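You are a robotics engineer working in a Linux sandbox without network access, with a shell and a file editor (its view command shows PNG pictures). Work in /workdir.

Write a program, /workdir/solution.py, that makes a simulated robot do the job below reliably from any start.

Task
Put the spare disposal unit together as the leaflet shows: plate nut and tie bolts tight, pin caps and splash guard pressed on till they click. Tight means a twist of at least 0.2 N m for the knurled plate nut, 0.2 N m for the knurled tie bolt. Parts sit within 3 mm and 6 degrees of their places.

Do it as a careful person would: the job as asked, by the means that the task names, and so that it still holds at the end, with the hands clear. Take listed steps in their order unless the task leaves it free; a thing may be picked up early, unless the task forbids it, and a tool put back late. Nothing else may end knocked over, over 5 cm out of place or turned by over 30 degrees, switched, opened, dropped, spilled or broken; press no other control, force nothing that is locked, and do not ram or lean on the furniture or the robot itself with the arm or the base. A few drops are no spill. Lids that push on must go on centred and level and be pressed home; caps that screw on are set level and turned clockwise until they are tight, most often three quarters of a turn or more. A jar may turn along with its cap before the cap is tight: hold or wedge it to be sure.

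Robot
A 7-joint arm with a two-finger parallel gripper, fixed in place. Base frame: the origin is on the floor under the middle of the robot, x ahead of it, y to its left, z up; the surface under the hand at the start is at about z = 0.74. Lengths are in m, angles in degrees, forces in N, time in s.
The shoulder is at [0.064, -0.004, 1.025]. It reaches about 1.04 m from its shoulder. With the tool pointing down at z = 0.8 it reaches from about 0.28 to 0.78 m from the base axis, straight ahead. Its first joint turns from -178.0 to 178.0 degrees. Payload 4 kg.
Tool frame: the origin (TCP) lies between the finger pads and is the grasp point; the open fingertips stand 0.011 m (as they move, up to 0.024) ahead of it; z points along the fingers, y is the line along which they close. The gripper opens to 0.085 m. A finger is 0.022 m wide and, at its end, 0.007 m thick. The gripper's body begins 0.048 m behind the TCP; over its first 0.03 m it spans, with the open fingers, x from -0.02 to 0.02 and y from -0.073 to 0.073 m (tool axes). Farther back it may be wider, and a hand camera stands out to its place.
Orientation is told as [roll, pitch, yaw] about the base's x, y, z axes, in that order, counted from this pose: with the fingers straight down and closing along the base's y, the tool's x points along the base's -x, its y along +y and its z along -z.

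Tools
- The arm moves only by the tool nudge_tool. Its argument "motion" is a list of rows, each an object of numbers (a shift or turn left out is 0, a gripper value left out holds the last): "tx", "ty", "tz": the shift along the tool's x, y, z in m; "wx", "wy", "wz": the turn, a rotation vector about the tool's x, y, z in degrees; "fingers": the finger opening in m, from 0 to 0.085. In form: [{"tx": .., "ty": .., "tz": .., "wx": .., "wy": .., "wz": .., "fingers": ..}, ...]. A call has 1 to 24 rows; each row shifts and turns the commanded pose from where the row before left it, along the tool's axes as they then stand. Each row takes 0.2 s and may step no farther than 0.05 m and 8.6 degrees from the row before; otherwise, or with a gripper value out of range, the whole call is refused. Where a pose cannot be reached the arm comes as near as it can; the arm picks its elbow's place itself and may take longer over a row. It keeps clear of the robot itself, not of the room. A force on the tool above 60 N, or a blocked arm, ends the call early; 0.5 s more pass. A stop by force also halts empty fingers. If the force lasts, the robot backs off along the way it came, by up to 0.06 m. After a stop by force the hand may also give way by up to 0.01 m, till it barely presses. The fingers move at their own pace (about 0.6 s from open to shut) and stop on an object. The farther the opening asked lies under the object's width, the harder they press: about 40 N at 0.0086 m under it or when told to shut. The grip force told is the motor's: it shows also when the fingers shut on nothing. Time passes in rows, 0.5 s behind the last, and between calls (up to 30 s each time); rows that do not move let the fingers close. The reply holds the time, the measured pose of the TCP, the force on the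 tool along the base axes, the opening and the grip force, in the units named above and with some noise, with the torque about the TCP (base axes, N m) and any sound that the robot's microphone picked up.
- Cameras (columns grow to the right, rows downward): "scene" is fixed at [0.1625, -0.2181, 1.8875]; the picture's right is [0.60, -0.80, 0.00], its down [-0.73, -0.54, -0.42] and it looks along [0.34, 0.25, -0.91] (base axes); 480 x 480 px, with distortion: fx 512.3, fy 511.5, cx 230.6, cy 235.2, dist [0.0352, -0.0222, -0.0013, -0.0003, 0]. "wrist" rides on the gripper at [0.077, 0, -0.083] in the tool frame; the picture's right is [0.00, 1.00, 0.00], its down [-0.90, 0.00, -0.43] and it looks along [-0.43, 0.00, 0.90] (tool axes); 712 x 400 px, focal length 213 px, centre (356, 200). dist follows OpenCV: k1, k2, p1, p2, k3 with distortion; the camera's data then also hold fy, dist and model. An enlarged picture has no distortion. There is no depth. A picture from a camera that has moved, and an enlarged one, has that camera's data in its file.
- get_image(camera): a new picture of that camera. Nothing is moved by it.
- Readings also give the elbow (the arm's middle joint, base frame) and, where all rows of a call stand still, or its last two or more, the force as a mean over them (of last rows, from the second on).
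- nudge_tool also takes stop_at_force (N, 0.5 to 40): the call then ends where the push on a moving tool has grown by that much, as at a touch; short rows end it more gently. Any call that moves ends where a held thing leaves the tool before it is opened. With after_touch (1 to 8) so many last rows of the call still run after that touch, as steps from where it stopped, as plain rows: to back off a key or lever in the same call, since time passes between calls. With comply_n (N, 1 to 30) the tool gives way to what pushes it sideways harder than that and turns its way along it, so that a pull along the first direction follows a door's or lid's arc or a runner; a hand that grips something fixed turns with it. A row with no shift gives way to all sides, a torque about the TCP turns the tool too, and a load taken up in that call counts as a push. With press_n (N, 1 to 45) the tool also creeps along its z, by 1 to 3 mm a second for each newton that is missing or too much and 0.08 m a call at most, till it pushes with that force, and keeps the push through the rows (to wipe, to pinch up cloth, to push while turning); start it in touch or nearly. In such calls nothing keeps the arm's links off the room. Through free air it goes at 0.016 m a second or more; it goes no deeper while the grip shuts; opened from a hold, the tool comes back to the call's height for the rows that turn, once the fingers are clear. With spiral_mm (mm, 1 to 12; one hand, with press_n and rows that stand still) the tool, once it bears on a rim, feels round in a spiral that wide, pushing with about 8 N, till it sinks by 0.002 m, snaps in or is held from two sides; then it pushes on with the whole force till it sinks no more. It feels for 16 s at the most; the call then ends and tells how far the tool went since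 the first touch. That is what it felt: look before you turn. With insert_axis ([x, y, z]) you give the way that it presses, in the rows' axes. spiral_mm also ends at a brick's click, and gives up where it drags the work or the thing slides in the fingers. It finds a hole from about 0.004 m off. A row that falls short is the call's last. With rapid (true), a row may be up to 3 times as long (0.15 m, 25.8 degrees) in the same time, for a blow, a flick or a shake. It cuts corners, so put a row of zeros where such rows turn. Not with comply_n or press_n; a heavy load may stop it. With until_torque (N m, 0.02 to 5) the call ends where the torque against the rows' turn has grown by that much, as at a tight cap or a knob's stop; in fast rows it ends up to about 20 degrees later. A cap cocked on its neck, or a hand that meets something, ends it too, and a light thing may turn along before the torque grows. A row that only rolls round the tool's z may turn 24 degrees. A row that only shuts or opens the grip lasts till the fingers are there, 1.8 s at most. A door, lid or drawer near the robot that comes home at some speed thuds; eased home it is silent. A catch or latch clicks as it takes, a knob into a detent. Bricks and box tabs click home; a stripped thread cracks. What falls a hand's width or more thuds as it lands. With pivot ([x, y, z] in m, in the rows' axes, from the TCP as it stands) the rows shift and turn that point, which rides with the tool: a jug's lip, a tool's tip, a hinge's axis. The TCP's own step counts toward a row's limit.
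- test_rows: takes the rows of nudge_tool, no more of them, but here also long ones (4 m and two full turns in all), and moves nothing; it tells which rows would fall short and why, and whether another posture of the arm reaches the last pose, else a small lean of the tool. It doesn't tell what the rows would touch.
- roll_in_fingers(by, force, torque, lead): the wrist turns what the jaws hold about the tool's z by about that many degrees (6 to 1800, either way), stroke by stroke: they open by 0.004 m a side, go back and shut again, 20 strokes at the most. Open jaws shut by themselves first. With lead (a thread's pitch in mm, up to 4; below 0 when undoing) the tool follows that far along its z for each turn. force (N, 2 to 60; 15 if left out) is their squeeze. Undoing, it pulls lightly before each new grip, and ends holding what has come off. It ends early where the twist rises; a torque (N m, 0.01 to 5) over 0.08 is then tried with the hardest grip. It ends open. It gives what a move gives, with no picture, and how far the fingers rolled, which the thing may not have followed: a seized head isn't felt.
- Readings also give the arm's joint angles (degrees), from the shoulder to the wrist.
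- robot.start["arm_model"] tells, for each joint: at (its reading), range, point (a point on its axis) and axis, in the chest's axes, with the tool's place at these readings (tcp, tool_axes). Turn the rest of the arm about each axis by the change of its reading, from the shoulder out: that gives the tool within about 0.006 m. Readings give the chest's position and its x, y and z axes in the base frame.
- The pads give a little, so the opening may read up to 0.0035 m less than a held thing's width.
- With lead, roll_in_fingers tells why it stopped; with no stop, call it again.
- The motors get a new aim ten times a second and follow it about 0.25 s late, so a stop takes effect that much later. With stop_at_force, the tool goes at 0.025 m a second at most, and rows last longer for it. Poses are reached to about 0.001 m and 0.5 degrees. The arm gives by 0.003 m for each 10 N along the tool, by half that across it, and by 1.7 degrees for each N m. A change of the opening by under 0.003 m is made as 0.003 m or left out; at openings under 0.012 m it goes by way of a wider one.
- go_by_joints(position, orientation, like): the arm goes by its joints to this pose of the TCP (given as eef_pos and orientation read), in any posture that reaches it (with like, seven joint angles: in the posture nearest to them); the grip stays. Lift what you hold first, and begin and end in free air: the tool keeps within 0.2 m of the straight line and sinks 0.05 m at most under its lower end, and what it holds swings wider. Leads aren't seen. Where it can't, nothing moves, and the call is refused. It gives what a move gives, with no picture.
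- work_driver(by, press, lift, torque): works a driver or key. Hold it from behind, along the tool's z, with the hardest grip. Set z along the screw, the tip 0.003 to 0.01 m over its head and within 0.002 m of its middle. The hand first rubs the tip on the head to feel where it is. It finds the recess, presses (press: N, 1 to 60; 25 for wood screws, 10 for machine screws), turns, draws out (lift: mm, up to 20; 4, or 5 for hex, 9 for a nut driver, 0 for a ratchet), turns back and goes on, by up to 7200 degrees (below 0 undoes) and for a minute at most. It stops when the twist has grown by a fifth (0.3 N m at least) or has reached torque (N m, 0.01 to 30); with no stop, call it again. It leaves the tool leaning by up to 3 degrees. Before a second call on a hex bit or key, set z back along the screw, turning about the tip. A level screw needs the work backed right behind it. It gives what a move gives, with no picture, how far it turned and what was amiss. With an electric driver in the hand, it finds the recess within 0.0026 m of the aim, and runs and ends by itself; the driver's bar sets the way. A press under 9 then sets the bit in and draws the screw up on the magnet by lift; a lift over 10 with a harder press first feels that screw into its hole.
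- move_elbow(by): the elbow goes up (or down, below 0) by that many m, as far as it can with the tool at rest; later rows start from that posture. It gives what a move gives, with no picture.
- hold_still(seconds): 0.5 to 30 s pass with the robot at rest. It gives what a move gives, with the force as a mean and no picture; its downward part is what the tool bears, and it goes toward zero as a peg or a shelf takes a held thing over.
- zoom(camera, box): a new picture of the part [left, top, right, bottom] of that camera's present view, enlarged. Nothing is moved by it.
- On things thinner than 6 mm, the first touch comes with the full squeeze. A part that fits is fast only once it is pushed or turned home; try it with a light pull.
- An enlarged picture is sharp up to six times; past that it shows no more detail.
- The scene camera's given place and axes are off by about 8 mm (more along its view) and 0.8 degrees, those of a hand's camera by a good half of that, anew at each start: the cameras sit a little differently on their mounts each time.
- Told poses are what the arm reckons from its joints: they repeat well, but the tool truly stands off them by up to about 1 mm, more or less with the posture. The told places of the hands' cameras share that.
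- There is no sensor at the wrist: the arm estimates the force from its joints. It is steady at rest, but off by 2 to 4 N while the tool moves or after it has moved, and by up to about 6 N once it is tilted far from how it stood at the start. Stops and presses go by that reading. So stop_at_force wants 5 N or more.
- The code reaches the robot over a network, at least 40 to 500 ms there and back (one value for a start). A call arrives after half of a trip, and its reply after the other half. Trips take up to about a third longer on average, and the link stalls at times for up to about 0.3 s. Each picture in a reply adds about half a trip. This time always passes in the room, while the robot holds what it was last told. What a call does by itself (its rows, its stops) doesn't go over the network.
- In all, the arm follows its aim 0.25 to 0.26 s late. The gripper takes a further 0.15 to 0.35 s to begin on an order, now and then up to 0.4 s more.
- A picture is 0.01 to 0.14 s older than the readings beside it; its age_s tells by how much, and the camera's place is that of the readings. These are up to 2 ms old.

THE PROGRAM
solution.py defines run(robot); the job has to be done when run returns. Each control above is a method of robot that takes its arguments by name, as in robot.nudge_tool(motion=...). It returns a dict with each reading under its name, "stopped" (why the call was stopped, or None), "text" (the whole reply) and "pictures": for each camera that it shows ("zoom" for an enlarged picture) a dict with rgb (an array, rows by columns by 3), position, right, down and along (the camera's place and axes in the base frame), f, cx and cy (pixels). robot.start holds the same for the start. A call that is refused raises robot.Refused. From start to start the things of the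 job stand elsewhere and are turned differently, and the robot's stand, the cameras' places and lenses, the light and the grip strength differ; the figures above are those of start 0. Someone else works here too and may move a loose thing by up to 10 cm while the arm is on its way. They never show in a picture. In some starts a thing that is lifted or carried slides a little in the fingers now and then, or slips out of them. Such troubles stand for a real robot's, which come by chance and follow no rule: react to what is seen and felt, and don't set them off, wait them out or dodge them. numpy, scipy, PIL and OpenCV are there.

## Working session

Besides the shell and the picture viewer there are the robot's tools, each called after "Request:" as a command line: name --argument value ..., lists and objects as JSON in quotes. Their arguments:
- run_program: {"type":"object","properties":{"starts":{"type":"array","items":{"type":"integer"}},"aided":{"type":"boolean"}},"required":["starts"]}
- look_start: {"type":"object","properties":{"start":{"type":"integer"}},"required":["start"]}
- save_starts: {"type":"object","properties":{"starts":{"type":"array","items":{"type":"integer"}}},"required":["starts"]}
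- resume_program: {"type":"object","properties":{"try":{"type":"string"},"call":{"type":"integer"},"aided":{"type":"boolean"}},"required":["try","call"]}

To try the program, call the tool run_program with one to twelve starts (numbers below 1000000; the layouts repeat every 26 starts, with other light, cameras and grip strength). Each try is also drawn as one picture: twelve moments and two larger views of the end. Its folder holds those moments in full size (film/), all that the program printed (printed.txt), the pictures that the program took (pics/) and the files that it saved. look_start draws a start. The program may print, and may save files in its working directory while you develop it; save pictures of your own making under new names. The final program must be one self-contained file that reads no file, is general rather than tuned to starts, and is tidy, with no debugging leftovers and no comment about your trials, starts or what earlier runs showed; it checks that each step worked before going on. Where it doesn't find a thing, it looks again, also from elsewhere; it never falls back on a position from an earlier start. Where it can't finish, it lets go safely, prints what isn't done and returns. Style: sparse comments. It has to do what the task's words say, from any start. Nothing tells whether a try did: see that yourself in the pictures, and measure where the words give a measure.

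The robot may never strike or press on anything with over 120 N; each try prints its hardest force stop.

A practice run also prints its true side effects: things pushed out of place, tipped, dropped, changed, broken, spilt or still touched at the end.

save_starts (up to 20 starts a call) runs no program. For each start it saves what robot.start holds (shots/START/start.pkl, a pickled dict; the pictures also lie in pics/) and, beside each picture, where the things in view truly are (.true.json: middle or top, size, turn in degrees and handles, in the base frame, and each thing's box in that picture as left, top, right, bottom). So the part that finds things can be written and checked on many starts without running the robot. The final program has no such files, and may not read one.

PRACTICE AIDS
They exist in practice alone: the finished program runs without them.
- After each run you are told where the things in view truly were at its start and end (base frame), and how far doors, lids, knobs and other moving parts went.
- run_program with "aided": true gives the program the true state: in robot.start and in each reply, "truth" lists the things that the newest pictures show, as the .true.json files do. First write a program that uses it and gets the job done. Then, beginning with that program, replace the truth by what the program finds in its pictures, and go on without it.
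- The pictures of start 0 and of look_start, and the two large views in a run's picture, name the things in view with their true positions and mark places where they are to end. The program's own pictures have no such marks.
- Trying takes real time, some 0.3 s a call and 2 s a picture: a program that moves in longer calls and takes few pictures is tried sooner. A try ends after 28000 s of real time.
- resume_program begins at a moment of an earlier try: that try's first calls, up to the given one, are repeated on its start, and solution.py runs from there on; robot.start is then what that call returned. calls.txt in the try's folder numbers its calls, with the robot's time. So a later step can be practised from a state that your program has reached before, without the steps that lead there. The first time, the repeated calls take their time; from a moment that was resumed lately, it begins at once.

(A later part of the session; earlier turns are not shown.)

Request:
run_program --starts '[29,32,34,71,28,35,14,15,16,17,26,64]' --aided true

```text
start 29: the program ran to its end; ended at 1844 s after 643 calls; force stops 0; side effects: none; picture: runs/021_start29/film.png
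truly, at the start (base frame, m): shaft seal middle [0.577, 0.346, 0.744], turned -47.0 degrees; turning plate middle [0.47, -0.026, 0.751], turned -93.0 degrees; swivel lug middle [0.565, 0.158, 0.745], turned 39.0 degrees; swivel lug middle [0.468, 0.055, 0.745], turned -116.0 degrees; slotted ring middle [0.466, 0.431, 0.757], turned -84.0 degrees; green gasket middle [0.692, 0.334, 0.755], turned -78.0 degrees; black hopper middle [0.698, -0.222, 0.783], turned -94.0 degrees; mounting ring middle [0.589, -0.401, 0.744], turned -89.0 degrees; knurled plate nut middle [0.427, 0.186, 0.75], turned -135.0 degrees; splash guard middle [0.802, -0.39, 0.748], turned -97.0 degrees; red pin cap middle [0.662, 0.122, 0.745], turned 44.0 degrees; red pin cap middle [0.548, 0.269, 0.745], turned 19.0 degrees; knurled tie bolt middle [0.465, -0.386, 0.748], turned -66.0 degrees; knurled tie bolt middle [0.578, -0.142, 0.748], turned -117.0 degrees; knurled tie bolt middle [0.555, -0.2, 0.748], turned 162.0 degrees
truly, at the end (base frame, m): turning plate middle [0.625, 0.001, 0.844], turned -90.0 degrees; swivel lug middle [0.625, 0.031, 0.842], turned 91.0 degrees; slotted ring middle [0.625, 0.0, 0.842], turned -139.0 degrees; green gasket middle [0.625, 0.001, 0.848], turned -39.0 degrees; black hopper middle [0.61, 0.0, 0.894], turned -90.0 degrees; mounting ring middle [0.625, 0.0, 0.909], turned -58.0 degrees; knurled plate nut middle [0.625, 0.0, 0.859], turned -177.0 degrees; splash guard middle [0.625, 0.0, 0.934], turned -59.0 degrees; red pin cap middle [0.625, 0.032, 0.853], turned 38.0 degrees; knurled tie bolt middle [0.665, 0.07, 0.88], turned 38.0 degrees; knurled tie bolt middle [0.665, -0.069, 0.88], turned -158.0 degrees; knurled tie bolt middle [0.545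, 0.0, 0.88], turned -64.0 degrees; disposal unit motor middle [0.611, -0.005, 0.802], turned -90.0 degrees; bolt block middle [0.51, -0.21, 0.76], turned -107.0 degrees
The disposal unit is put together.

start 32: the program ran to its end; ended at 1760 s after 511 calls; force stops 0; side effects: none; picture: runs/021_start32/film.png
truly, at the start (base frame, m): shaft seal middle [0.484, 0.254, 0.744], turned -137.0 degrees; turning plate middle [0.445, 0.375, 0.751], turned 95.0 degrees; swivel lug middle [0.425, 0.527, 0.745], turned -48.0 degrees; swivel lug middle [0.364, 0.44, 0.745], turned -86.0 degrees; slotted ring middle [0.517, 0.517, 0.757], turned -167.0 degrees; green gasket middle [0.627, 0.334, 0.755], turned -68.0 degrees; black hopper middle [0.603, -0.151, 0.783], turned -97.0 degrees; mounting ring middle [0.448, -0.353, 0.744], turned -2.0 degrees; knurled plate nut middle [0.685, 0.218, 0.75], turned 33.0 degrees; splash guard middle [0.719, -0.328, 0.748], turned -90.0 degrees; red pin cap middle [0.631, 0.51, 0.745], turned -147.0 degrees; knurled tie bolt middle [0.429, -0.232, 0.748], turned -61.0 degrees; knurled tie bolt middle [0.388, -0.095, 0.748], turned -170.0 degrees; knurled tie bolt middle [0.431, 0.063, 0.748], turned 33.0 degrees; disposal unit motor middle [0.561, 0.095, 0.802], turned -90.0 degrees
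truly, at the end (base frame, m): turning plate middle [0.575, 0.101, 0.844], turned 90.0 degrees; swivel lug middle [0.575, 0.069, 0.842], turned -91.0 degrees; slotted ring middle [0.575, 0.1, 0.842], turned 150.0 degrees; green gasket middle [0.575, 0.101, 0.848], turned -84.0 degrees; black hopper middle [0.56, 0.1, 0.894], turned -90.0 degrees; mounting ring middle [0.575, 0.101, 0.909], turned 57.0 degrees; knurled plate nut middle [0.575, 0.1, 0.859], turned 5.0 degrees; splash guard middle [0.575, 0.1, 0.934], turned -59.0 degrees; red pin cap middle [0.575, 0.07, 0.853], turned 97.0 degrees; knurled tie bolt middle [0.615, 0.17, 0.88], turned 57.0 degrees; knurled tie bolt middle [0.495, 0.1, 0.88], turned -167.0 degrees; knurled tie bolt middle [0.615, 0.031, 0.88], turned -65.0 degrees; disposal unit motor middle [0.561, 0.095, 0.802], turned -90.0 degrees; bolt block middle [0.425, -0.094, 0.76], turned -83.0 degrees; ring rest middle [0.627, 0.333, 0.746], turned -68.0 degrees; leaflet middle [0.836, 0.351, 0.873], turned -90.0 degrees
The disposal unit is put together.

start 34: the program ran to its end; ended at 1540 s after 489 calls; force stops 0; side effects: none; picture: runs/021_start34/film.png
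truly, at the start (base frame, m): shaft seal middle [0.43, 0.168, 0.744], turned 108.0 degrees; turning plate middle [0.503, 0.264, 0.751], turned -111.0 degrees; swivel lug middle [0.431, 0.014, 0.745], turned 97.0 degrees; swivel lug middle [0.561, 0.568, 0.745], turned -136.0 degrees; slotted ring middle [0.471, 0.417, 0.757], turned -139.0 degrees; green gasket middle [0.647, 0.355, 0.755], turned -97.0 degrees; black hopper middle [0.768, -0.009, 0.783], turned 96.0 degrees; mounting ring middle [0.52, -0.363, 0.744], turned -53.0 degrees; knurled plate nut middle [0.655, 0.231, 0.75], turned 34.0 degrees; splash guard middle [0.777, -0.229, 0.748], turned -175.0 degrees; red pin cap middle [0.403, 0.295, 0.745], turned 70.0 degrees; red pin cap middle [0.421, 0.067, 0.745], turned 10.0 degrees; knurled tie bolt middle [0.598, -0.065, 0.748], turned -107.0 degrees; knurled tie bolt middle [0.642, -0.197, 0.748], turned -54.0 degrees; knurled tie bolt middle [0.476, -0.159, 0.748], turned 164.0 degrees; bolt block middle [0.43, -0.1, 0.76], turned -90.0 degrees
truly, at the end (base frame, m): turning plate middle [0.575, 0.1, 0.844], turned -90.0 degrees; swivel lug middle [0.574, 0.131, 0.842], turned 90.0 degrees; slotted ring middle [0.575, 0.101, 0.842], turned -180.0 degrees; green gasket middle [0.575, 0.102, 0.848], turned -127.0 degrees; black hopper middle [0.583, 0.114, 0.894], turned 150.0 degrees; mounting ring middle [0.576, 0.101, 0.909], turned 38.0 degrees; knurled plate nut middle [0.575, 0.101, 0.859], turned 8.0 degrees; splash guard middle [0.576, 0.1, 0.934], turned -150.0 degrees; red pin cap middle [0.575, 0.131, 0.853], turned 9.0 degrees; knurled tie bolt middle [0.615, 0.032, 0.88], turned 40.0 degrees; knurled tie bolt middle [0.615,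 0.17, 0.88], turned 164.0 degrees; knurled tie bolt middle [0.495, 0.1, 0.88], turned -55.0 degrees; disposal unit motor middle [0.561, 0.095, 0.802], turned -90.0 degrees; bolt block middle [0.429, -0.1, 0.76], turned -91.0 degrees; ring rest middle [0.646, 0.355, 0.746], turned -97.0 degrees
The disposal unit is put together.

start 71: the program ran to its end; ended at 1746 s after 511 calls; force stops 0; side effects: none; picture: runs/021_start71/film.png
truly, at the start (base frame, m): shaft seal middle [0.273, 0.402, 0.744], turned -50.0 degrees; turning plate middle [0.316, 0.494, 0.751], turned -88.0 degrees; swivel lug middle [0.301, 0.661, 0.745], turned 86.0 degrees; swivel lug middle [0.518, 0.418, 0.745], turned 1.0 degrees; slotted ring middle [0.333, 0.796, 0.757], turned 113.0 degrees; green gasket middle [0.503, 0.63, 0.755], turned -93.0 degrees; black hopper middle [0.588, 0.115, 0.783], turned -9.0 degrees; mounting ring middle [0.346, -0.056, 0.744], turned 111.0 degrees; knurled plate nut middle [0.575, 0.283, 0.75], turned -109.0 degrees; splash guard middle [0.517, -0.07, 0.748], turned 170.0 degrees; red pin cap middle [0.234, 0.691, 0.745], turned -36.0 degrees; red pin cap middle [0.366, 0.643, 0.745], turned -102.0 degrees; knurled tie bolt middle [0.353, 0.144, 0.748], turned 150.0 degrees; knurled tie bolt middle [0.421, 0.464, 0.748], turned -100.0 degrees; knurled tie bolt middle [0.236, -0.019, 0.748], turned -17.0 degrees; bolt block middle [0.28, 0.15, 0.76], turned -90.0 degrees
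truly, at the end (base frame, m): turning plate middle [0.425, 0.351, 0.844], turned -89.0 degrees; swivel lug middle [0.425, 0.32, 0.842], turned 89.0 degrees; slotted ring middle [0.426, 0.35, 0.842], turned 90.0 degrees; green gasket middle [0.426, 0.35, 0.848], turned -111.0 degrees; black hopper middle [0.433, 0.338, 0.894], turned 30.0 degrees; mounting ring middle [0.426, 0.35, 0.909], turned 166.0 degrees; knurled plate nut middle [0.425, 0.351, 0.859], turned -103.0 degrees; splash guard middle [0.426, 0.35, 0.934], turned -153.0 degrees; red pin cap middle [0.426, 0.32, 0.853], turned -127.0 degrees; knurled tie bolt middle [0.465, 0.42, 0.88], turned 6.0 degrees; knurled tie bolt middle [0.465, 0.281, 0.88], turned 30.0 degrees; knurled tie bolt middle [0.345, 0.351, 0.88], turned 92.0 degrees; disposal unit motor middle [0.412, 0.346, 0.802], turned -90.0 degrees; bolt block middle [0.28, 0.15, 0.76], turned -90.0 degrees; ring rest middle [0.504, 0.63, 0.746], turned -94.0 degrees
The disposal unit is put together.

start 28: the program ran to its end; ended at 1830 s after 630 calls; force stops 0; side effects: none; picture: runs/021_start28/film.png
truly, at the start (base frame, m): shaft seal middle [0.5, 0.37, 0.744], turned -166.0 degrees; turning plate middle [0.602, 0.393, 0.751], turned 68.0 degrees; swivel lug middle [0.497, 0.51, 0.745], turned 12.0 degrees; swivel lug middle [0.57, 0.294, 0.745], turned 169.0 degrees; slotted ring middle [0.612, 0.589, 0.757], turned -117.0 degrees; green gasket middle [0.76, 0.44, 0.755], turned -90.0 degrees; black hopper middle [0.887, -0.046, 0.783], turned 59.0 degrees; mounting ring middle [0.552, -0.266, 0.744], turned -3.0 degrees; knurled plate nut middle [0.66, 0.023, 0.75], turned 74.0 degrees; splash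 guard middle [0.691, -0.313, 0.748], turned -16.0 degrees; red pin cap middle [0.519, 0.116, 0.745], turned -44.0 degrees; red pin cap middle [0.516, 0.424, 0.745], turned -106.0 degrees; knurled tie bolt middle [0.675, -0.049, 0.748], turned 65.0 degrees; knurled tie bolt middle [0.509, 0.261, 0.748], turned -166.0 degrees; knurled tie bolt middle [0.702, -0.187, 0.748], turned 43.0 degrees
truly, at the end (base frame, m): turning plate middle [0.675, 0.151, 0.844], turned 90.0 degrees; swivel lug middle [0.676, 0.12, 0.842], turned -91.0 degrees; slotted ring middle [0.675, 0.151, 0.842], turned -150.0 degrees; green gasket middle [0.674, 0.151, 0.848], turned -97.0 degrees; black hopper middle [0.683, 0.138, 0.894], turned 29.0 degrees; mounting ring middle [0.675, 0.151, 0.909], turned 41.0 degrees; knurled plate nut middle [0.675, 0.151, 0.859], turned 71.0 degrees; splash guard middle [0.676, 0.151, 0.934], turned 30.0 degrees; red pin cap middle [0.675, 0.12, 0.853], turned -128.0 degrees; knurled tie bolt middle [0.715, 0.081, 0.88], turned 18.0 degrees; knurled tie bolt middle [0.715, 0.22, 0.88], turned 124.0 degrees; knurled tie bolt middle [0.595, 0.151, 0.88], turned -165.0 degrees; disposal unit motor middle [0.662, 0.146, 0.802], turned -90.0 degrees; bolt block middle [0.53, -0.05, 0.76], turned -90.0 degrees; ring rest middle [0.76, 0.441, 0.746], turned -90.0 degrees
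The disposal unit is put together.

start 35: the program ran to its end; ended at 1761 s after 529 calls; force stops 0; side effects: none; picture: runs/021_start35/film.png
truly, at the start (base frame, m): shaft seal middle [0.573, 0.191, 0.744], turned -129.0 degrees; turning plate middle [0.468, 0.127, 0.751], turned -1.0 degrees; swivel lug middle [0.515, 0.21, 0.745], turned 80.0 degrees; swivel lug middle [0.461, 0.0, 0.745], turned -169.0 degrees; slotted ring middle [0.586, 0.497, 0.757], turned 0.0 degrees; green gasket middle [0.636, 0.329, 0.755], turned -60.0 degrees; black hopper middle [0.783, -0.179, 0.783], turned 7.0 degrees; mounting ring middle [0.507, -0.379, 0.744], turned -97.0 degrees; knurled plate nut middle [0.463, 0.374, 0.75], turned -2.0 degrees; splash guard middle [0.669, -0.345, 0.748], turned -68.0 degrees; red pin cap middle [0.43, 0.414, 0.745], turned -115.0 degrees; red pin cap middle [0.526, 0.379, 0.745], turned -98.0 degrees; knurled tie bolt middle [0.503, 0.015, 0.748], turned 175.0 degrees; knurled tie bolt middle [0.456, -0.389, 0.752], turned -2.0 degrees; knurled tie bolt middle [0.405, -0.311, 0.748], turned 166.0 degrees; ring rest middle [0.636, 0.329, 0.746], turned -60.0 degrees
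truly, at the end (base frame, m): turning plate middle [0.625, 0.05, 0.844], turned -90.0 degrees; swivel lug middle [0.625, 0.082, 0.842], turned 91.0 degrees; slotted ring middle [0.625, 0.051, 0.842], turned -45.0 degrees; green gasket middle [0.624, 0.051, 0.848], turned -70.0 degrees; black hopper middle [0.633, 0.037, 0.894], turned 30.0 degrees; mounting ring middle [0.625, 0.051, 0.909], turned -52.0 degrees; knurled plate nut middle [0.625, 0.05, 0.859], turned -57.0 degrees; splash guard middle [0.626, 0.05, 0.934], turned -16.0 degrees; red pin cap middle [0.625, 0.081, 0.853], turned 137.0 degrees; knurled tie bolt middle [0.665, -0.019, 0.88], turned -6.0 degrees; knurled tie bolt middle [0.665, 0.119, 0.88], turned 25.0 degrees; knurled tie bolt middle [0.545, 0.05, 0.88], turned 154.0 degrees; disposal unit motor middle [0.611, 0.045, 0.802], turned -90.0 degrees; bolt block middle [0.48, -0.15, 0.76], turned -90.0 degrees; ring rest middle [0.636, 0.331, 0.746], turned -60.0 degrees; leaflet middle [0.892, 0.32, 0.873], turned -90.0 degrees
The disposal unit is put together.

start 14: the program ran to its end; ended at 2424 s after 948 calls; force stops 0; side effects: none; picture: runs/021_start14/film.png
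truly, at the start (base frame, m): shaft seal middle [0.264, 0.336, 0.744], turned 141.0 degrees; turning plate middle [0.2, 0.455, 0.751], turned -106.0 degrees; swivel lug middle [0.473, 0.239, 0.745], turned -123.0 degrees; swivel lug middle [0.002, 0.67, 0.745], turned -81.0 degrees; slotted ring middle [0.104, 0.593, 0.757], turned -51.0 degrees; green gasket middle [0.284, 0.626, 0.755], turned -30.0 degrees; black hopper middle [0.672, 0.369, 0.783], turned 22.0 degrees; mounting ring middle [0.589, 0.026, 0.744], turned -27.0 degrees; knurled plate nut middle [0.164, 0.356, 0.75], turned -86.0 degrees; splash guard middle [0.743, 0.093, 0.748], turned -152.0 degrees; red pin cap middle [-0.043, 0.571, 0.745], turned 26.0 degrees; red pin cap middle [0.085, 0.483, 0.745], turned 143.0 degrees; knurled tie bolt middle [0.492, 0.491, 0.748], turned 64.0 degrees; knurled tie bolt middle [0.588, 0.159, 0.748], turned -127.0 degrees; knurled tie bolt middle [0.527, 0.084, 0.748], turned 122.0 degrees
truly, at the end (base frame, m): turning plate middle [0.407, 0.398, 0.844], turned -54.0 degrees; swivel lug middle [0.389, 0.423, 0.842], turned -54.0 degrees; slotted ring middle [0.406, 0.398, 0.842], turned -99.0 degrees; green gasket middle [0.406, 0.397, 0.848], turned -34.0 degrees; black hopper middle [0.42, 0.392, 0.894], turned 66.0 degrees; mounting ring middle [0.589, 0.026, 0.744], turned -27.0 degrees; knurled plate nut middle [0.406, 0.398, 0.859], turned -140.0 degrees; splash guard middle [0.743, 0.093, 0.748], turned -152.0 degrees; red pin cap middle [0.388, 0.423, 0.853], turned 108.0 degrees; knurled tie bolt middle [0.479, 0.365, 0.88], turned 26.0 degrees; knurled tie bolt middle [0.398, 0.477, 0.88], turned 78.0 degrees; knurled tie bolt middle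 [0.341, 0.351, 0.88], turned -74.0 degrees; disposal unit motor middle [0.398, 0.386, 0.802], turned -54.0 degrees; bolt block middle [0.445, 0.163, 0.76], turned -45.0 degrees
Stopped, as a move fell short (stopped in row 4: the arm was blocked; the commanded pose is now the measured one). Not done: tighten the tie bolt, install the mounting ring, install the splash guard.

start 15: the program ran to its end; ended at 1772 s after 502 calls; force stops 0; side effects: none; picture: runs/021_start15/film.png
truly, at the start (base frame, m): shaft seal middle [0.441, 0.06, 0.744], turned 96.0 degrees; turning plate middle [0.468, 0.254, 0.751], turned -88.0 degrees; swivel lug middle [0.454, -0.03, 0.745], turned -55.0 degrees; swivel lug middle [0.441, 0.179, 0.745], turned -69.0 degrees; slotted ring middle [0.576, 0.521, 0.757], turned 123.0 degrees; green gasket middle [0.622, 0.334, 0.755], turned -90.0 degrees; black hopper middle [0.751, -0.175, 0.783], turned -63.0 degrees; mounting ring middle [0.427, -0.419, 0.744], turned 34.0 degrees; knurled plate nut middle [0.626, 0.205, 0.75], turned -16.0 degrees; splash guard middle [0.721, -0.37, 0.748], turned 0.0 degrees; red pin cap middle [0.507, 0.381, 0.745], turned 12.0 degrees; knurled tie bolt middle [0.385, -0.021, 0.748], turned 44.0 degrees; knurled tie bolt middle [0.37, 0.205, 0.748], turned -14.0 degrees; knurled tie bolt middle [0.52, -0.106, 0.748], turned -8.0 degrees; disposal unit motor middle [0.561, 0.045, 0.802], turned -90.0 degrees; ring rest middle [0.622, 0.334, 0.746], turned -90.0 degrees
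truly, at the end (base frame, m): turning plate middle [0.575, 0.05, 0.844], turned -90.0 degrees; swivel lug middle [0.575, 0.08, 0.842], turned -90.0 degrees; slotted ring middle [0.575, 0.049, 0.842], turned 90.0 degrees; green gasket middle [0.575, 0.049, 0.848], turned -61.0 degrees; black hopper middle [0.56, 0.05, 0.894], turned -90.0 degrees; mounting ring middle [0.575, 0.049, 0.909], turned 94.0 degrees; knurled plate nut middle [0.575, 0.05, 0.859], turned -43.0 degrees; splash guard middle [0.575, 0.05, 0.934], turned 32.0 degrees; red pin cap middle [0.575, 0.081, 0.853], turned -37.0 degrees; knurled tie bolt middle [0.495, 0.05, 0.88], turned 163.0 degrees; knurled tie bolt middle [0.615, 0.12, 0.88], turned 70.0 degrees; knurled tie bolt middle [0.615, -0.019, 0.88], turned 64.0 degrees; disposal unit motor middle [0.561, 0.045, 0.802], turned -90.0 degrees; bolt block middle [0.43, -0.15, 0.76], turned -90.0 degrees; ring rest middle [0.621, 0.334, 0.746], turned -90.0 degrees; leaflet middle [0.842, 0.32, 0.873], turned -90.0 degrees
The disposal unit is put together.

start 16: the program ran to its end; ended at 1658 s after 551 calls; force stops 0; side effects: none; picture: runs/021_start16/film.png
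truly, at the start (base frame, m): shaft seal middle [0.765, 0.021, 0.744], turned 33.0 degrees; turning plate middle [0.502, 0.25, 0.751], turned -89.0 degrees; swivel lug middle [0.425, 0.011, 0.745], turned -103.0 degrees; swivel lug middle [0.426, 0.209, 0.745], turned 41.0 degrees; slotted ring middle [0.48, 0.411, 0.757], turned 160.0 degrees; green gasket middle [0.663, 0.301, 0.755], turned -98.0 degrees; black hopper middle [0.792, -0.15, 0.783], turned -110.0 degrees; mounting ring middle [0.443, -0.365, 0.744], turned 94.0 degrees; knurled plate nut middle [0.533, -0.113, 0.75], turned 58.0 degrees; splash guard middle [0.649, -0.363, 0.748], turned -69.0 degrees; red pin cap middle [0.433, 0.081, 0.745], turned -138.0 degrees; red pin cap middle [0.404, 0.281, 0.745], turned -5.0 degrees; knurled tie bolt middle [0.367, -0.181, 0.748], turned -172.0 degrees; knurled tie bolt middle [0.498, -0.184, 0.748], turned 112.0 degrees; knurled tie bolt middle [0.612, -0.2, 0.748], turned -126.0 degrees; bolt block middle [0.43, -0.15, 0.76], turned -90.0 degrees
truly, at the end (base frame, m): turning plate middle [0.575, 0.051, 0.844], turned -90.0 degrees; swivel lug middle [0.576, 0.081, 0.842], turned 90.0 degrees; slotted ring middle [0.575, 0.051, 0.842], turned 120.0 degrees; green gasket middle [0.574, 0.051, 0.848], turned -112.0 degrees; black hopper middle [0.56, 0.051, 0.894], turned -90.0 degrees; mounting ring middle [0.575, 0.051, 0.909], turned 140.0 degrees; knurled plate nut middle [0.575, 0.051, 0.859], turned 59.0 degrees; splash guard middle [0.576, 0.051, 0.934], turned -18.0 degrees; red pin cap middle [0.575, 0.082, 0.853], turned -30.0 degrees; knurled tie bolt middle [0.495, 0.051, 0.88], turned -166.0 degrees; knurled tie bolt middle [0.615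, 0.12, 0.88], turned 0.0 degrees; knurled tie bolt middle [0.615, -0.019, 0.88], turned 84.0 degrees; disposal unit motor middle [0.561, 0.046, 0.802], turned -90.0 degrees; bolt block middle [0.43, -0.15, 0.76], turned -90.0 degrees; ring rest middle [0.664, 0.301, 0.746], turned -97.0 degrees
The disposal unit is put together.

start 17: the program ran to its end; ended at 1730 s after 502 calls; force stops 0; side effects: none; picture: runs/021_start17/film.png
truly, at the start (base frame, m): shaft seal middle [0.715, 0.018, 0.744], turned 53.0 degrees; turning plate middle [0.559, 0.156, 0.751], turned 8.0 degrees; swivel lug middle [0.456, 0.043, 0.745], turned -83.0 degrees; swivel lug middle [0.652, 0.444, 0.745], turned -60.0 degrees; slotted ring middle [0.474, 0.404, 0.757], turned -149.0 degrees; green gasket middle [0.66, 0.29, 0.755], turned -90.0 degrees; black hopper middle [0.722, -0.237, 0.783], turned 117.0 degrees; mounting ring middle [0.446, -0.43, 0.744], turned -106.0 degrees; knurled plate nut middle [0.4, 0.135, 0.75], turned -161.0 degrees; splash guard middle [0.659, -0.462, 0.748], turned -56.0 degrees; red pin cap middle [0.443, 0.192, 0.745], turned 94.0 degrees; red pin cap middle [0.413, 0.282, 0.745], turned -137.0 degrees; knurled tie bolt middle [0.743, -0.031, 0.748], turned -28.0 degrees; knurled tie bolt middle [0.451, -0.509, 0.748], turned -52.0 degrees; knurled tie bolt middle [0.498, -0.159, 0.748], turned -20.0 degrees; disposal unit motor middle [0.562, -0.005, 0.802], turned -90.0 degrees
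truly, at the end (base frame, m): turning plate middle [0.575, 0.001, 0.844], turned -91.0 degrees; swivel lug middle [0.576, 0.031, 0.842], turned -90.0 degrees; slotted ring middle [0.575, 0.001, 0.842], turned 165.0 degrees; green gasket middle [0.575, 0.002, 0.848], turned -141.0 degrees; black hopper middle [0.583, 0.014, 0.894], turned 150.0 degrees; mounting ring middle [0.576, 0.001, 0.909], turned -61.0 degrees; knurled plate nut middle [0.575, 0.001, 0.859], turned 174.0 degrees; splash guard middle [0.576, 0.001, 0.934], turned -14.0 degrees; red pin cap middle [0.576, 0.032, 0.853], turned -168.0 degrees; knurled tie bolt middle [0.615, 0.07, 0.88], turned -154.0 degrees; knurled tie bolt middle [0.495, 0.0, 0.88], turned 65.0 degrees; knurled tie bolt middle [0.615, -0.069, 0.88], turned -56.0 degrees; disposal unit motor middle [0.561, -0.005, 0.802], turned -90.0 degrees; bolt block middle [0.43, -0.2, 0.76], turned -90.0 degrees; ring rest middle [0.656, 0.291, 0.746], turned -93.0 degrees
The disposal unit is put together.

start 26: the program ran to its end; ended at 1693 s after 553 calls; force stops 0; side effects: none; picture: runs/021_start26/film.png
truly, at the start (base frame, m): shaft seal middle [0.337, 0.489, 0.744], turned 115.0 degrees; turning plate middle [0.603, 0.298, 0.751], turned -171.0 degrees; swivel lug middle [0.382, 0.075, 0.745], turned -40.0 degrees; swivel lug middle [0.354, 0.37, 0.745], turned -10.0 degrees; slotted ring middle [0.451, 0.419, 0.757], turned 179.0 degrees; green gasket middle [0.605, 0.46, 0.755], turned -100.0 degrees; black hopper middle [0.637, -0.054, 0.783], turned -172.0 degrees; mounting ring middle [0.435, -0.316, 0.744], turned -5.0 degrees; knurled plate nut middle [0.691, 0.164, 0.75],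 turned 135.0 degrees; splash guard middle [0.613, -0.303, 0.748], turned 148.0 degrees; red pin cap middle [0.486, 0.315, 0.745], turned -180.0 degrees; red pin cap middle [0.43, 0.537, 0.745], turned 90.0 degrees; knurled tie bolt middle [0.506, -0.093, 0.748], turned 137.0 degrees; knurled tie bolt middle [0.525, -0.03, 0.748], turned -25.0 degrees; knurled tie bolt middle [0.432, -0.198, 0.748], turned -140.0 degrees; disposal unit motor middle [0.511, 0.145, 0.802], turned -90.0 degrees
truly, at the end (base frame, m): turning plate middle [0.525, 0.15, 0.844], turned 89.0 degrees; slotted ring middle [0.525, 0.15, 0.842], turned 150.0 degrees; green gasket middle [0.524, 0.151, 0.848], turned -129.0 degrees; black hopper middle [0.51, 0.151, 0.894], turned -91.0 degrees; mounting ring middle [0.531, 0.148, 0.934], turned 54.0 degrees; splash guard middle [0.613, -0.303, 0.748], turned 148.0 degrees; knurled tie bolt middle [0.565, 0.219, 0.88], turned 147.0 degrees; knurled tie bolt middle [0.564, 0.081, 0.88], turned -103.0 degrees; knurled tie bolt middle [0.445, 0.151, 0.88], turned -100.0 degrees; bolt block middle [0.38, -0.05, 0.76], turned -90.0 degrees
Stopped, as it was not found. Not done: install the mounting ring, install the splash guard.

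start 64: the program ran to its end; ended at 1763 s after 553 calls; force stops 0; side effects: none; picture: runs/021_start64/film.png
truly, at the start (base frame, m): shaft seal middle [0.371, -0.054, 0.744], turned -93.0 degrees; turning plate middle [0.403, 0.069, 0.751], turned 177.0 degrees; swivel lug middle [0.441, 0.212, 0.745], turned -55.0 degrees; swivel lug middle [0.382, 0.327, 0.745], turned -110.0 degrees; slotted ring middle [0.465, 0.452, 0.757], turned -79.0 degrees; green gasket middle [0.62, 0.341, 0.755], turned -82.0 degrees; black hopper middle [0.576, -0.092, 0.783], turned -179.0 degrees; mounting ring middle [0.434, -0.292, 0.744], turned -98.0 degrees; knurled plate nut middle [0.498, 0.339, 0.75], turned 117.0 degrees; splash guard middle [0.781, -0.249, 0.748], turned 2.0 degrees; red pin cap middle [0.682, 0.18, 0.745], turned -76.0 degrees; red pin cap middle [0.597, 0.515, 0.745], turned 64.0 degrees; knurled tie bolt middle [0.553, -0.251, 0.748], turned -8.0 degrees; knurled tie bolt middle [0.428, -0.307, 0.752], turned 135.0 degrees; knurled tie bolt middle [0.749, -0.042, 0.748], turned 177.0 degrees; bolt block middle [0.43, -0.1, 0.76], turned -90.0 degrees
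truly, at the end (base frame, m): turning plate middle [0.575, 0.1, 0.844], turned 90.0 degrees; swivel lug middle [0.575, 0.131, 0.842], turned -87.0 degrees; slotted ring middle [0.575, 0.1, 0.842], turned -120.0 degrees; green gasket middle [0.575, 0.101, 0.848], turned -112.0 degrees; black hopper middle [0.583, 0.113, 0.894], turned 150.0 degrees; mounting ring middle [0.575, 0.099, 0.909], turned -38.0 degrees; knurled plate nut middle [0.575, 0.1, 0.859], turned 70.0 degrees; splash guard middle [0.575, 0.1, 0.934], turned 43.0 degrees; red pin cap middle [0.576, 0.131, 0.853], turned -94.0 degrees; knurled tie bolt middle [0.615, 0.169, 0.88], turned 14.0 degrees; knurled tie bolt middle [0.495, 0.1, 0.88], turned -44.0 degrees; knurled tie bolt middle [0.615, 0.031, 0.88], turned 92.0 degrees; disposal unit motor middle [0.561, 0.095, 0.802], turned -90.0 degrees; bolt block middle [0.43, -0.101, 0.76], turned -90.0 degrees; ring rest middle [0.62, 0.341, 0.746], turned -82.0 degrees; leaflet middle [0.837, 0.358, 0.873], turned -90.0 degrees
The disposal unit is put together.
```

```bash
cd /workdir; cat dev/ov.sh dev/sh.sh; grep -n "TROUBLE\|^==" runs/021_start14/out.txt | cut -c1-170 | head -120
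```

```text
#!/bin/sh
# ov.sh RUNPREFIX : troubles of each run
for d in /workdir/runs/$1*; do echo ">> $(basename $d)"; awk '/^== (install|tighten)/{k=$2" "$3} /^   #/{n=$1} /TROUBLE/{if(n!=m){sub(/ TROUBLE in [a-z_]+ /,"");sub(/a move fell short .stopped in row [0-9]+: /,"");print n,k,":",substr($0,1,50)};m=n} /^== (press|regrasp)/{print n,$2,$3} /^END|^The disposal|^Stopped/{print substr($0,1,60)}' $d/out.txt | uniq -f1 | head -${2:-14}; done
#!/bin/sh
# sh.sh run from to : compact log between call numbers
python - "$@" <<'P'
import sys,re
a=sys.argv[1:];n=0;print('>>',a[0])
for l in open(f'/workdir/runs/{a[0]}/out.txt'):
    m=re.match(r' +(?:fit)?#(\d+)',l);n=int(m[1]) if m else n
    if int(a[1])<=n<=int(a[2]) and not l.startswith('    lag') and (len(a)<4 or re.search(a[3],l)):
        l=re.sub(r" d=.*? ag=",' ag=',l);l=re.sub(r"\{'stop_at_force': (\d+)\}",r'sf\1',l);l=re.sub(r" t=\d+| n=\d+| j3=\S+ j7=\S+|\{.*?\}| rows|_by_joints|_in_fingers| ->",'',l)
        print(re.sub(r' +',' ',l.strip()).replace('[ ','[')[:170])
P
28:== install seal (call 34, real 320)
61:== install plate (call 56, real 359)
91:== install nut (call 76, real 396)
122:== tighten nut (call 97, real 417)
134:== install lug (call 107, real 572)
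164:== install lug (call 127, real 593)
177: TROUBLE in install a move fell short (stopped in row 4: the held thing left the tool; the commanded pose is now the measured one)
178:== recover (call 137, real 602)
181:== install lug (call 139, real 603)
182:== search lug (call 139, real 603)
218:== install cap (call 165, real 634)
250:== install cap (call 187, real 662)
282:== install ring (call 209, real 696)
315:== install gasket (call 231, real 726)
347:== install hopper (call 252, real 754)
379:== install bolt (call 274, real 777)
428:== install bolt (call 304, real 827)
477:== install bolt (call 335, real 878)
479:== regrasp bolt (call 335, real 878)
573:== tighten bolt (call 397, real 974)
586:== tighten bolt (call 407, real 1204)
599:== tighten bolt (call 417, real 1467)
612:== tighten bolt (call 427, real 1724)
623: TROUBLE in tighten it did not come tight
624:== recover (call 436, real 1773)
627:== tighten bolt (call 438, real 1775)
637: TROUBLE in tighten it did not come tight
638:== recover (call 446, real 1837)
641:== tighten bolt (call 448, real 1839)
642:== install bolt (call 448, real 1839)
649: TROUBLE in install it is not where it was
650: TROUBLE in tighten it is not where it was
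651:== recover (call 452, real 1847)
654:== tighten bolt (call 454, real 1849)
655:== install bolt (call 454, real 1849)
656:== search bolt (call 454, real 1849)
684: TROUBLE in install it is not where it was
685: TROUBLE in tighten it is not where it was
686:== recover (call 477, real 1913)
689:== tighten bolt (call 479, real 1916)
690:== install bolt (call 479, real 1916)
691:== search bolt (call 479, real 1916)
840: TROUBLE in install it is not where it was
841: TROUBLE in tighten it is not where it was
842:== recover (call 601, real 2198)
845:== tighten bolt (call 603, real 2200)
846:== install bolt (call 603, real 2200)
847:== search bolt (call 603, real 2200)
1026: TROUBLE in install a move fell short (stopped in row 4: the held thing left the tool; the commanded pose is now the measured one)
1027: TROUBLE in tighten a move fell short (stopped in row 4: the held thing left the tool; the commanded pose is now the measured one)
1028:== recover (call 741, real 2507)
1031:== tighten bolt (call 743, real 2508)
1032:== install bolt (call 743, real 2508)
1033:== search bolt (call 743, real 2508)
1196:== regrasp bolt (call 869, real 2782)
1211: TROUBLE in regrasp it is not where it was
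1212: TROUBLE in install it is not where it was
1213: TROUBLE in tighten it is not where it was
1214:== recover (call 878, real 2795)
1217:== tighten bolt (call 880, real 2796)
1218:== install bolt (call 880, real 2796)
1219:== search bolt (call 880, real 2796)
1254:== regrasp bolt (call 905, real 2863)
1269: TROUBLE in regrasp it lies otherwise than it seemed
1270: TROUBLE in install it lies otherwise than it seemed
1271: TROUBLE in tighten it lies otherwise than it seemed
1272:== recover (call 914, real 2884)
1275:== tighten bolt (call 916, real 2886)
1276:== install bolt (call 916, real 2886)
1278:== regrasp bolt (call 916, real 2886)
1299: TROUBLE in regrasp a move fell short (stopped in row 4: the arm was blocked; the commanded pose is now the measured one)
1300: TROUBLE in install a move fell short (stopped in row 4: the arm was blocked; the commanded pose is now the measured one)
1301: TROUBLE in tighten a move fell short (stopped in row 4: the arm was blocked; the commanded pose is now the measured one)
1302:== recover (call 931, real 2918)
1305: TROUBLE in recover a move fell short (stopped in row 4: the arm was blocked; the commanded pose is now the measured one)
1307:== recover (call 933, real 2925)
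1309: TROUBLE in recover a move fell short (out of reach)
1310:== recover (call 934, real 2929)
1313: TROUBLE in recover a move fell short (stopped in row 3: the arm was blocked; the commanded pose is now the measured one)
```

```bash
cd /workdir; grep -n "TROUBLE\|^==" runs/021_start26/out.txt | cut -c1-170 | tail -20
```

```text
557:== tighten bolt (call 386, real 1457)
570:== tighten bolt (call 396, real 1704)
582:== tighten bolt (call 405, real 1768)
593:== install mount (call 413, real 1838)
605: TROUBLE in install a move fell short (stopped in row 4: the held thing left the tool; the commanded pose is now the measured one)
606:== recover (call 422, real 1850)
609:== install mount (call 424, real 1851)
610:== search mount (call 424, real 1851)
627: TROUBLE in install a move fell short (stopped in row 3: the held thing left the tool; the commanded pose is now the measured one)
628:== recover (call 438, real 1865)
631:== install mount (call 440, real 1867)
632:== search mount (call 440, real 1867)
652: TROUBLE in install a move fell short (stopped in row 2: the held thing left the tool; the commanded pose is now the measured one)
653:== recover (call 457, real 1886)
658: TROUBLE in recover it is not seen in its place
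659:== recover (call 460, real 1891)
662:== install mount (call 462, real 1893)
663:== search mount (call 462, real 1893)
751: TROUBLE in search it was not found
752: TROUBLE in install it was not found
```

```bash
cd /workdir; sed -n 573,650p runs/021_start14/out.txt | grep -v "^    lag" | cut -c1-420
```

```text
== tighten bolt (call 397, real 974)
   #398 t=807 2 rows f=35.0  -> [ 348.7  350.3 1000.4] F[0.4, 1.0, 0.9] w=33.6/0 j3=-2 j7=-22   
   #399 t=809 go_by_joints  -> [484.1 386.1 999.4] F[1.0, 1.7, 1.3] w=33.6/0 j3=-2 j7=2   
   #400 t=810 3 rows  -> [483.9 385.6 959. ] F[3.3, -1.7, 0.3] w=33.6/0 j3=-0 j7=3   
   #401 t=812 4 rows {'stop_at_force': 8} -> [484.  385.7 941.6] F[2.6, -1.7, 0.0] w=33.6/0 j3=-0 j7=2   
   #402 t=874 roll_in_fingers {'by': 1800, 'torque': 0.35, 'lead': 1.0} -> [484.5 386.7 939.5] F[1.4, -0.7, 0.1] w=37.7/0 j3=34 j7=-162 fingers rolled: 900.0| strokes: 6  
   #403 t=947 roll_in_fingers {'by': 1800, 'torque': 0.35, 'lead': 1.0} -> [484.9 387.7 938. ] F[1.6, -0.1, 0.7] w=37.7/0 j3=32 j7=-164 fingers rolled: 900.0| strokes: 6  
   #404 t=999 roll_in_fingers {'by': 1800, 'torque': 0.35, 'lead': 1.0} -> [485.1 386.9 937.5] F[3.6, 1.6, -0.1] w=37.7/0 j3=2 j7=-54 fingers rolled: 450.0| strokes: 5| stopped: the twist at the wrist rose to the torque asked for STOP 
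   #405 t=1000 1 rows f=37.0  -> [485.1 386.9 937.6] F[3.6, 1.4, 0.1] w=37.7/0 j3=2 j7=-54   
   #406 t=1001 4 rows  -> [485.2 387.3 973.1] F[2.2, -0.1, -1.0] w=37.7/0 j3=2 j7=-54   
 fit#407 inspect bolt [484.53 386.7  834.14] tilt 0.6 yaw -45.0 d=[ 0.09  0.46 -1.53] tool d=[-0.01 -0.48  1.53] r=[0.17 0.55 0.  ] ag=0.53 n=169 err=[-0.9 -0.3 -0.9]
 fit#407 inspect bolt [482.87 378.83 837.02] tilt 5.8 yaw -44.8 d=[ 0.19  0.16 -0.02] tool d=[ 0.15 -0.19  0.01] r=[0.16 0.01 0.  ] ag=0.46 n=173 err=[-1.  -3.9  1.8]
 truth [([485.0, 387.0, 879.0], 30.0), ([386.0, 484.0, 886.0], 23.0), ([351.0, 350.0, 886.0], -96.0)]
== tighten bolt (call 407, real 1204)
   #408 t=1005 2 rows f=35.0  -> [ 484.9  387.2 1000.1] F[1.4, 0.9, 0.1] w=34.8/0 j3=2 j7=-54   
   #409 t=1008 go_by_joints  -> [ 386.   483.8 1000.1] F[0.6, 0.0, -1.3] w=34.8/0 j3=-1 j7=4   
   #410 t=1010 3 rows  -> [386.1 483.8 959.8] F[5.9, -0.6, 0.5] w=34.8/0 j3=-2 j7=3   
   #411 t=1011 4 rows {'stop_at_force': 8} -> [386.1 483.5 941.2] F[1.7, 1.8, 1.1] w=34.8/0 j3=-2 j7=3   
   #412 t=1074 roll_in_fingers {'by': 1800, 'torque': 0.35, 'lead': 1.0} -> [385.6 483.8 939.5] F[3.1, 1.0, -1.5] w=37.7/0 j3=29 j7=-162 fingers rolled: 900.0| strokes: 6  
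   #413 t=1154 roll_in_fingers {'by': 1800, 'torque': 0.35, 'lead': 1.0} -> [386.1 483.5 937. ] F[1.1, 0.1, 0.5] w=37.7/0 j3=11 j7=-97 fingers rolled: 826.0| strokes: 7  
   #414 t=1200 roll_in_fingers {'by': 1800, 'torque': 0.35, 'lead': 1.0} -> [386.1 484.6 937.3] F[2.0, 0.7, 0.7] w=37.7/0 j3=-8 j7=-26 fingers rolled: 333.0| strokes: 4| stopped: the twist at the wrist rose to the torque asked for STOP 
   #415 t=1201 1 rows f=37.0  -> [386.1 484.6 937.3] F[2.0, 0.7, 0.7] w=37.7/0 j3=-8 j7=-26   
   #416 t=1202 4 rows  -> [386.1 484.3 972.2] F[1.5, -1.2, 0.0] w=37.7/0 j3=-8 j7=-25   
 fit#417 inspect bolt [385.97 484.21 836.82] tilt 0.2 yaw -45.0 d=[0.07 0.06 1.14] tool d=[ 0.11 -0.   -1.14] r=[-0.06 -0.21 -0.  ] ag=0.67 n=167 err=[0.1 0.3 0.8]
 fit#417 inspect bolt [383.78 482.77 836.97] tilt 2.0 yaw -45.0 d=[ 0.34 -0.25  0.25] tool d=[ 0.15  0.4  -0.24] r=[-0.19 -0.04 -0.  ] ag=0.63 n=160 err=[-0.9 -0.3  0.9]
 truth [([484.0, 387.0, 880.0], 35.0), ([386.0, 484.0, 880.0], 79.0), ([351.0, 350.0, 886.0], -96.0)]
== tighten bolt (call 417, real 1467)
   #418 t=1205 2 rows f=35.0  -> [385.3 484.8 998.9] F[2.1, 0.8, -0.1] w=34.8/0 j3=-8 j7=-25   
   #419 t=1207 go_by_joints  -> [349.8 349.4 999. ] F[1.0, 2.1, 0.4] w=34.8/0 j3=-2 j7=-6   
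   #420 t=1208 3 rows  -> [350.2 350.2 958.9] F[2.5, 0.1, 0.8] w=34.8/0 j3=-2 j7=-6   
   #421 t=1209 4 rows {'stop_at_force': 8} -> [350.2 349.9 940.5] F[1.0, 0.2, 2.2] w=34.8/0 j3=-2 j7=-6   
   #422 t=1276 roll_in_fingers {'by': 1800, 'torque': 0.35, 'lead': 1.0} -> [350.6 349.9 939.3] F[2.0, 1.4, -0.5] w=37.7/0 j3=75 j7=-175 fingers rolled: 930.0| strokes: 6  
   #423 t=1338 roll_in_fingers {'by': 1800, 'torque': 0.35, 'lead': 1.0} -> [350.2 349.6 938.3] F[0.2, 0.9, 0.9] w=37.7/0 j3=75 j7=-176 fingers rolled: 720.0| strokes: 5  
   #424 t=1392 roll_in_fingers {'by': 1800, 'torque': 0.35, 'lead': 1.0} -> [350.3 350.  938.1] F[2.9, 1.1, -1.1] w=37.7/0 j3=37 j7=-86 fingers rolled: 450.0| strokes: 5| stopped: the twist at the wrist rose to the torque asked for STOP 
   #425 t=1393 1 rows f=37.0  -> [350.3 350.  938.1] F[2.8, 1.1, -0.9] w=37.7/0 j3=37 j7=-86   
   #426 t=1394 4 rows  -> [350.2 349.9 973.3] F[1.9, 0.7, 0.8] w=37.7/0 j3=38 j7=-88   
 fit#427 inspect bolt [350.8  349.21 836.29] tilt 0.1 yaw -45.0 d=[ 0.17 -0.07  0.61] tool d=[ 0.16 -0.1  -0.61] r=[-0.03 -0.1   0.  ] ag=0.67 n=174 err=[-0.1 -0.8  0.3]
 fit#427 inspect bolt [349.43 351.72 835.96] tilt 1.9 yaw -45.0 d=[-0.06 -0.03 -0.76] tool d=[-0.01  0.08  0.76] r=[-0.02  0.12 -0.  ] ag=0.67 n=168 err=[-0.8  0.5 -0.1]
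 truth [([484.0, 387.0, 880.0], 36.0), ([385.0, 484.0, 880.0], 88.0), ([351.0, 350.0, 880.0], -64.0)]
== tighten bolt (call 427, real 1724)
   #428 t=1398 2 rows f=35.0  -> [350.2 349.9 992.1] F[1.8, 0.3, 1.1] w=34.8/0 j3=38 j7=-89   
   #429 t=1401 go_by_joints  -> [411.1 375.7 989.4] F[3.0, 0.6, 3.1] w=34.8/0 j3=19 j7=-44   
   #430 t=1404 go_by_joints  -> [483.9 385.4 991.9] F[1.6, 1.6, 0.6] w=34.8/0 j3=-0 j7=2   
   #431 t=1405 3 rows  -> [483.9 385.6 951.9] F[3.3, 1.9, 2.2] w=34.8/0 j3=-0 j7=2   
   #432 t=1406 4 rows {'stop_at_force': 8} -> [483.9 385.5 934.3] F[2.2, 0.5, 0.1] w=34.8/0 j3=-0 j7=2   
   #433 t=1434 roll_in_fingers {'by': 1800, 'torque': 0.35, 'lead': 1.0} -> [484.  387.3 934.9] F[1.1, 2.4, 1.5] w=37.7/0 j3=-2 j7=-4 fingers rolled: 180.0| strokes: 4| stopped: the twist at the wrist rose to the torque asked for STOP 
   #434 t=1435 1 rows f=37.0  -> [484.  387.3 935. ] F[1.1, 2.5, 1.4] w=37.7/0 j3=-2 j7=-4   
   #435 t=1436 4 rows  -> [484.2 387.1 970.8] F[2.2, 1.6, 1.6] w=37.7/0 j3=-2 j7=-4   
 fit#436 inspect bolt [484.38 386.47 835.77] tilt 0.1 yaw -45.0 d=[-0.06  0.24  0.09] tool d=[ 0.11 -0.22 -0.09] r=[ 0.07 -0.03  0.  ] ag=0.40 n=168 err=[ 0.4 -0.6 -0.2]
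 fit#436 inspect bolt [477.07 379.83 837.44] tilt 8.1 yaw -45.0 d=[ 0.02 -0.02  0.12] tool d=[ 0.01  0.03 -0.12] r=[-0.   -0.06 -0.  ] ag=0.49 n=144 err=[-2.6 -2.8  1. ]
 TROUBLE in tighten it did not come tight
== recover (call 436, real 1773)
   #437 t=1439 1 rows f=45.7  -> [484.2 387.  970.4] F[2.5, 1.6, 1.5] w=45.6/0 j3=-2 j7=-4   
   #438 t=1440 4 rows  -> [ 483.9  386.7 1010. ] F[0.5, 3.0, 1.6] w=45.6/0 j3=-2 j7=-4   
== tighten bolt (call 438, real 1775)
   #439 t=1442 2 rows f=35.0  -> [ 483.9  386.7 1009.9] F[0.3, 3.0, 1.4] w=34.8/0 j3=-2 j7=-4   
   #440 t=1445 go_by_joints  -> [484.  385.6 995.3] F[1.2, 1.0, 1.2] w=34.8/0 j3=-2 j7=47   
   #441 t=1446 3 rows  -> [483.9 385.9 955.1] F[0.5, 0.8, -1.5] w=34.8/0 j3=-2 j7=47   
   #442 t=1448 4 rows {'stop_at_force': 8} -> [483.9 385.8 936.6] F[1.8, 1.3, -0.1] w=34.8/0 j3=-2 j7=47   
   #443 t=1484 roll_in_fingers {'by': 1800, 'torque': 0.35, 'lead': 1.0} -> [485.2 387.6 938.3] F[2.1, 0.9, -1.0] w=37.7/0 j3=7 j7=-16 fingers rolled: 231.0| strokes: 5| stopped: the twist at the wrist rose to the torque asked for STOP 
   #444 t=1485 1 rows f=37.0  -> [485.2 387.6 938.3] F[2.1, 0.8, -0.9] w=37.7/0 j3=7 j7=-16   
   #445 t=1486 4 rows  -> [485.  387.4 973.5] F[1.0, 0.6, 1.1] w=37.7/0 j3=7 j7=-16   
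 fit#446 inspect bolt [484.44 386.42 835.38] tilt 0.1 yaw -45.0 d=[ 0.    0.19 -0.3 ] tool d=[ 0.08 -0.17  0.3 ] r=[-0.03  0.08 -0.  ] ag=0.41 n=163 err=[ 0.4 -0.6 -0.6]
 fit#446 inspect bolt [470.34 378.46 846.5 ] tilt 15.8 yaw -45.5 d=[ 0.01  0.07 -0.39] tool d=[ 0.04 -0.06  0.39] r=[ 0.02  0.15 -0.  ] ag=0.46 n=135 err=[-3.2 -2.5  8.8]
 TROUBLE in tighten it did not come tight
== recover (call 446, real 1837)
   #447 t=1489 1 rows f=45.7  -> [485.  387.4 973.3] F[1.0, 0.8, 1.1] w=45.6/0 j3=7 j7=-16   
   #448 t=1490 4 rows  -> [ 485.5  387.4 1013.2] F[1.5, 1.0, 1.2] w=45.6/0 j3=7 j7=-16   
== tighten bolt (call 448, real 1839)
== install bolt (call 448, real 1839)
 plan bolt [470.34 378.46 846.5 ] tilt 15.8 yaw -45.5 pick lean 7 q=[ 43.  47.   0.  54.   1.  86. 152.] place lean 10 q=[ 45.  34.   0.  80.   6.  58. 147.] 0.4s
   #449 t=1492 2 rows f=35.0  -> [ 485.4  387.4 1013.1] F[1.7, 1.0, 1.5] w=34.8/0 j3=7 j7=-16   
   #450 t=1501 go_by_joints  -> [490.2 391.  989.4] F[2.5, 0.7, 0.4] w=34.8/0 j3=-1 j7=152   
   #451 t=1502 2 rows  -> [490.1 391.  989.5] F[2.5, 0.9, 0.3] w=34.8/0 j3=-1 j7=152   
 fit#452 confirm bolt [470.36 380.34 846.23] tilt 11.4 yaw -45.2 d=[0. 0. 0.] tool d=[-0. -0. -0.] r=[-0.  0. -0.] ag=0.25 n=139 err=[-5.8 -2.9  9.3]
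   sure 0.30
 TROUBLE in install it is not where it was
 TROUBLE in tighten it is not where it was
```

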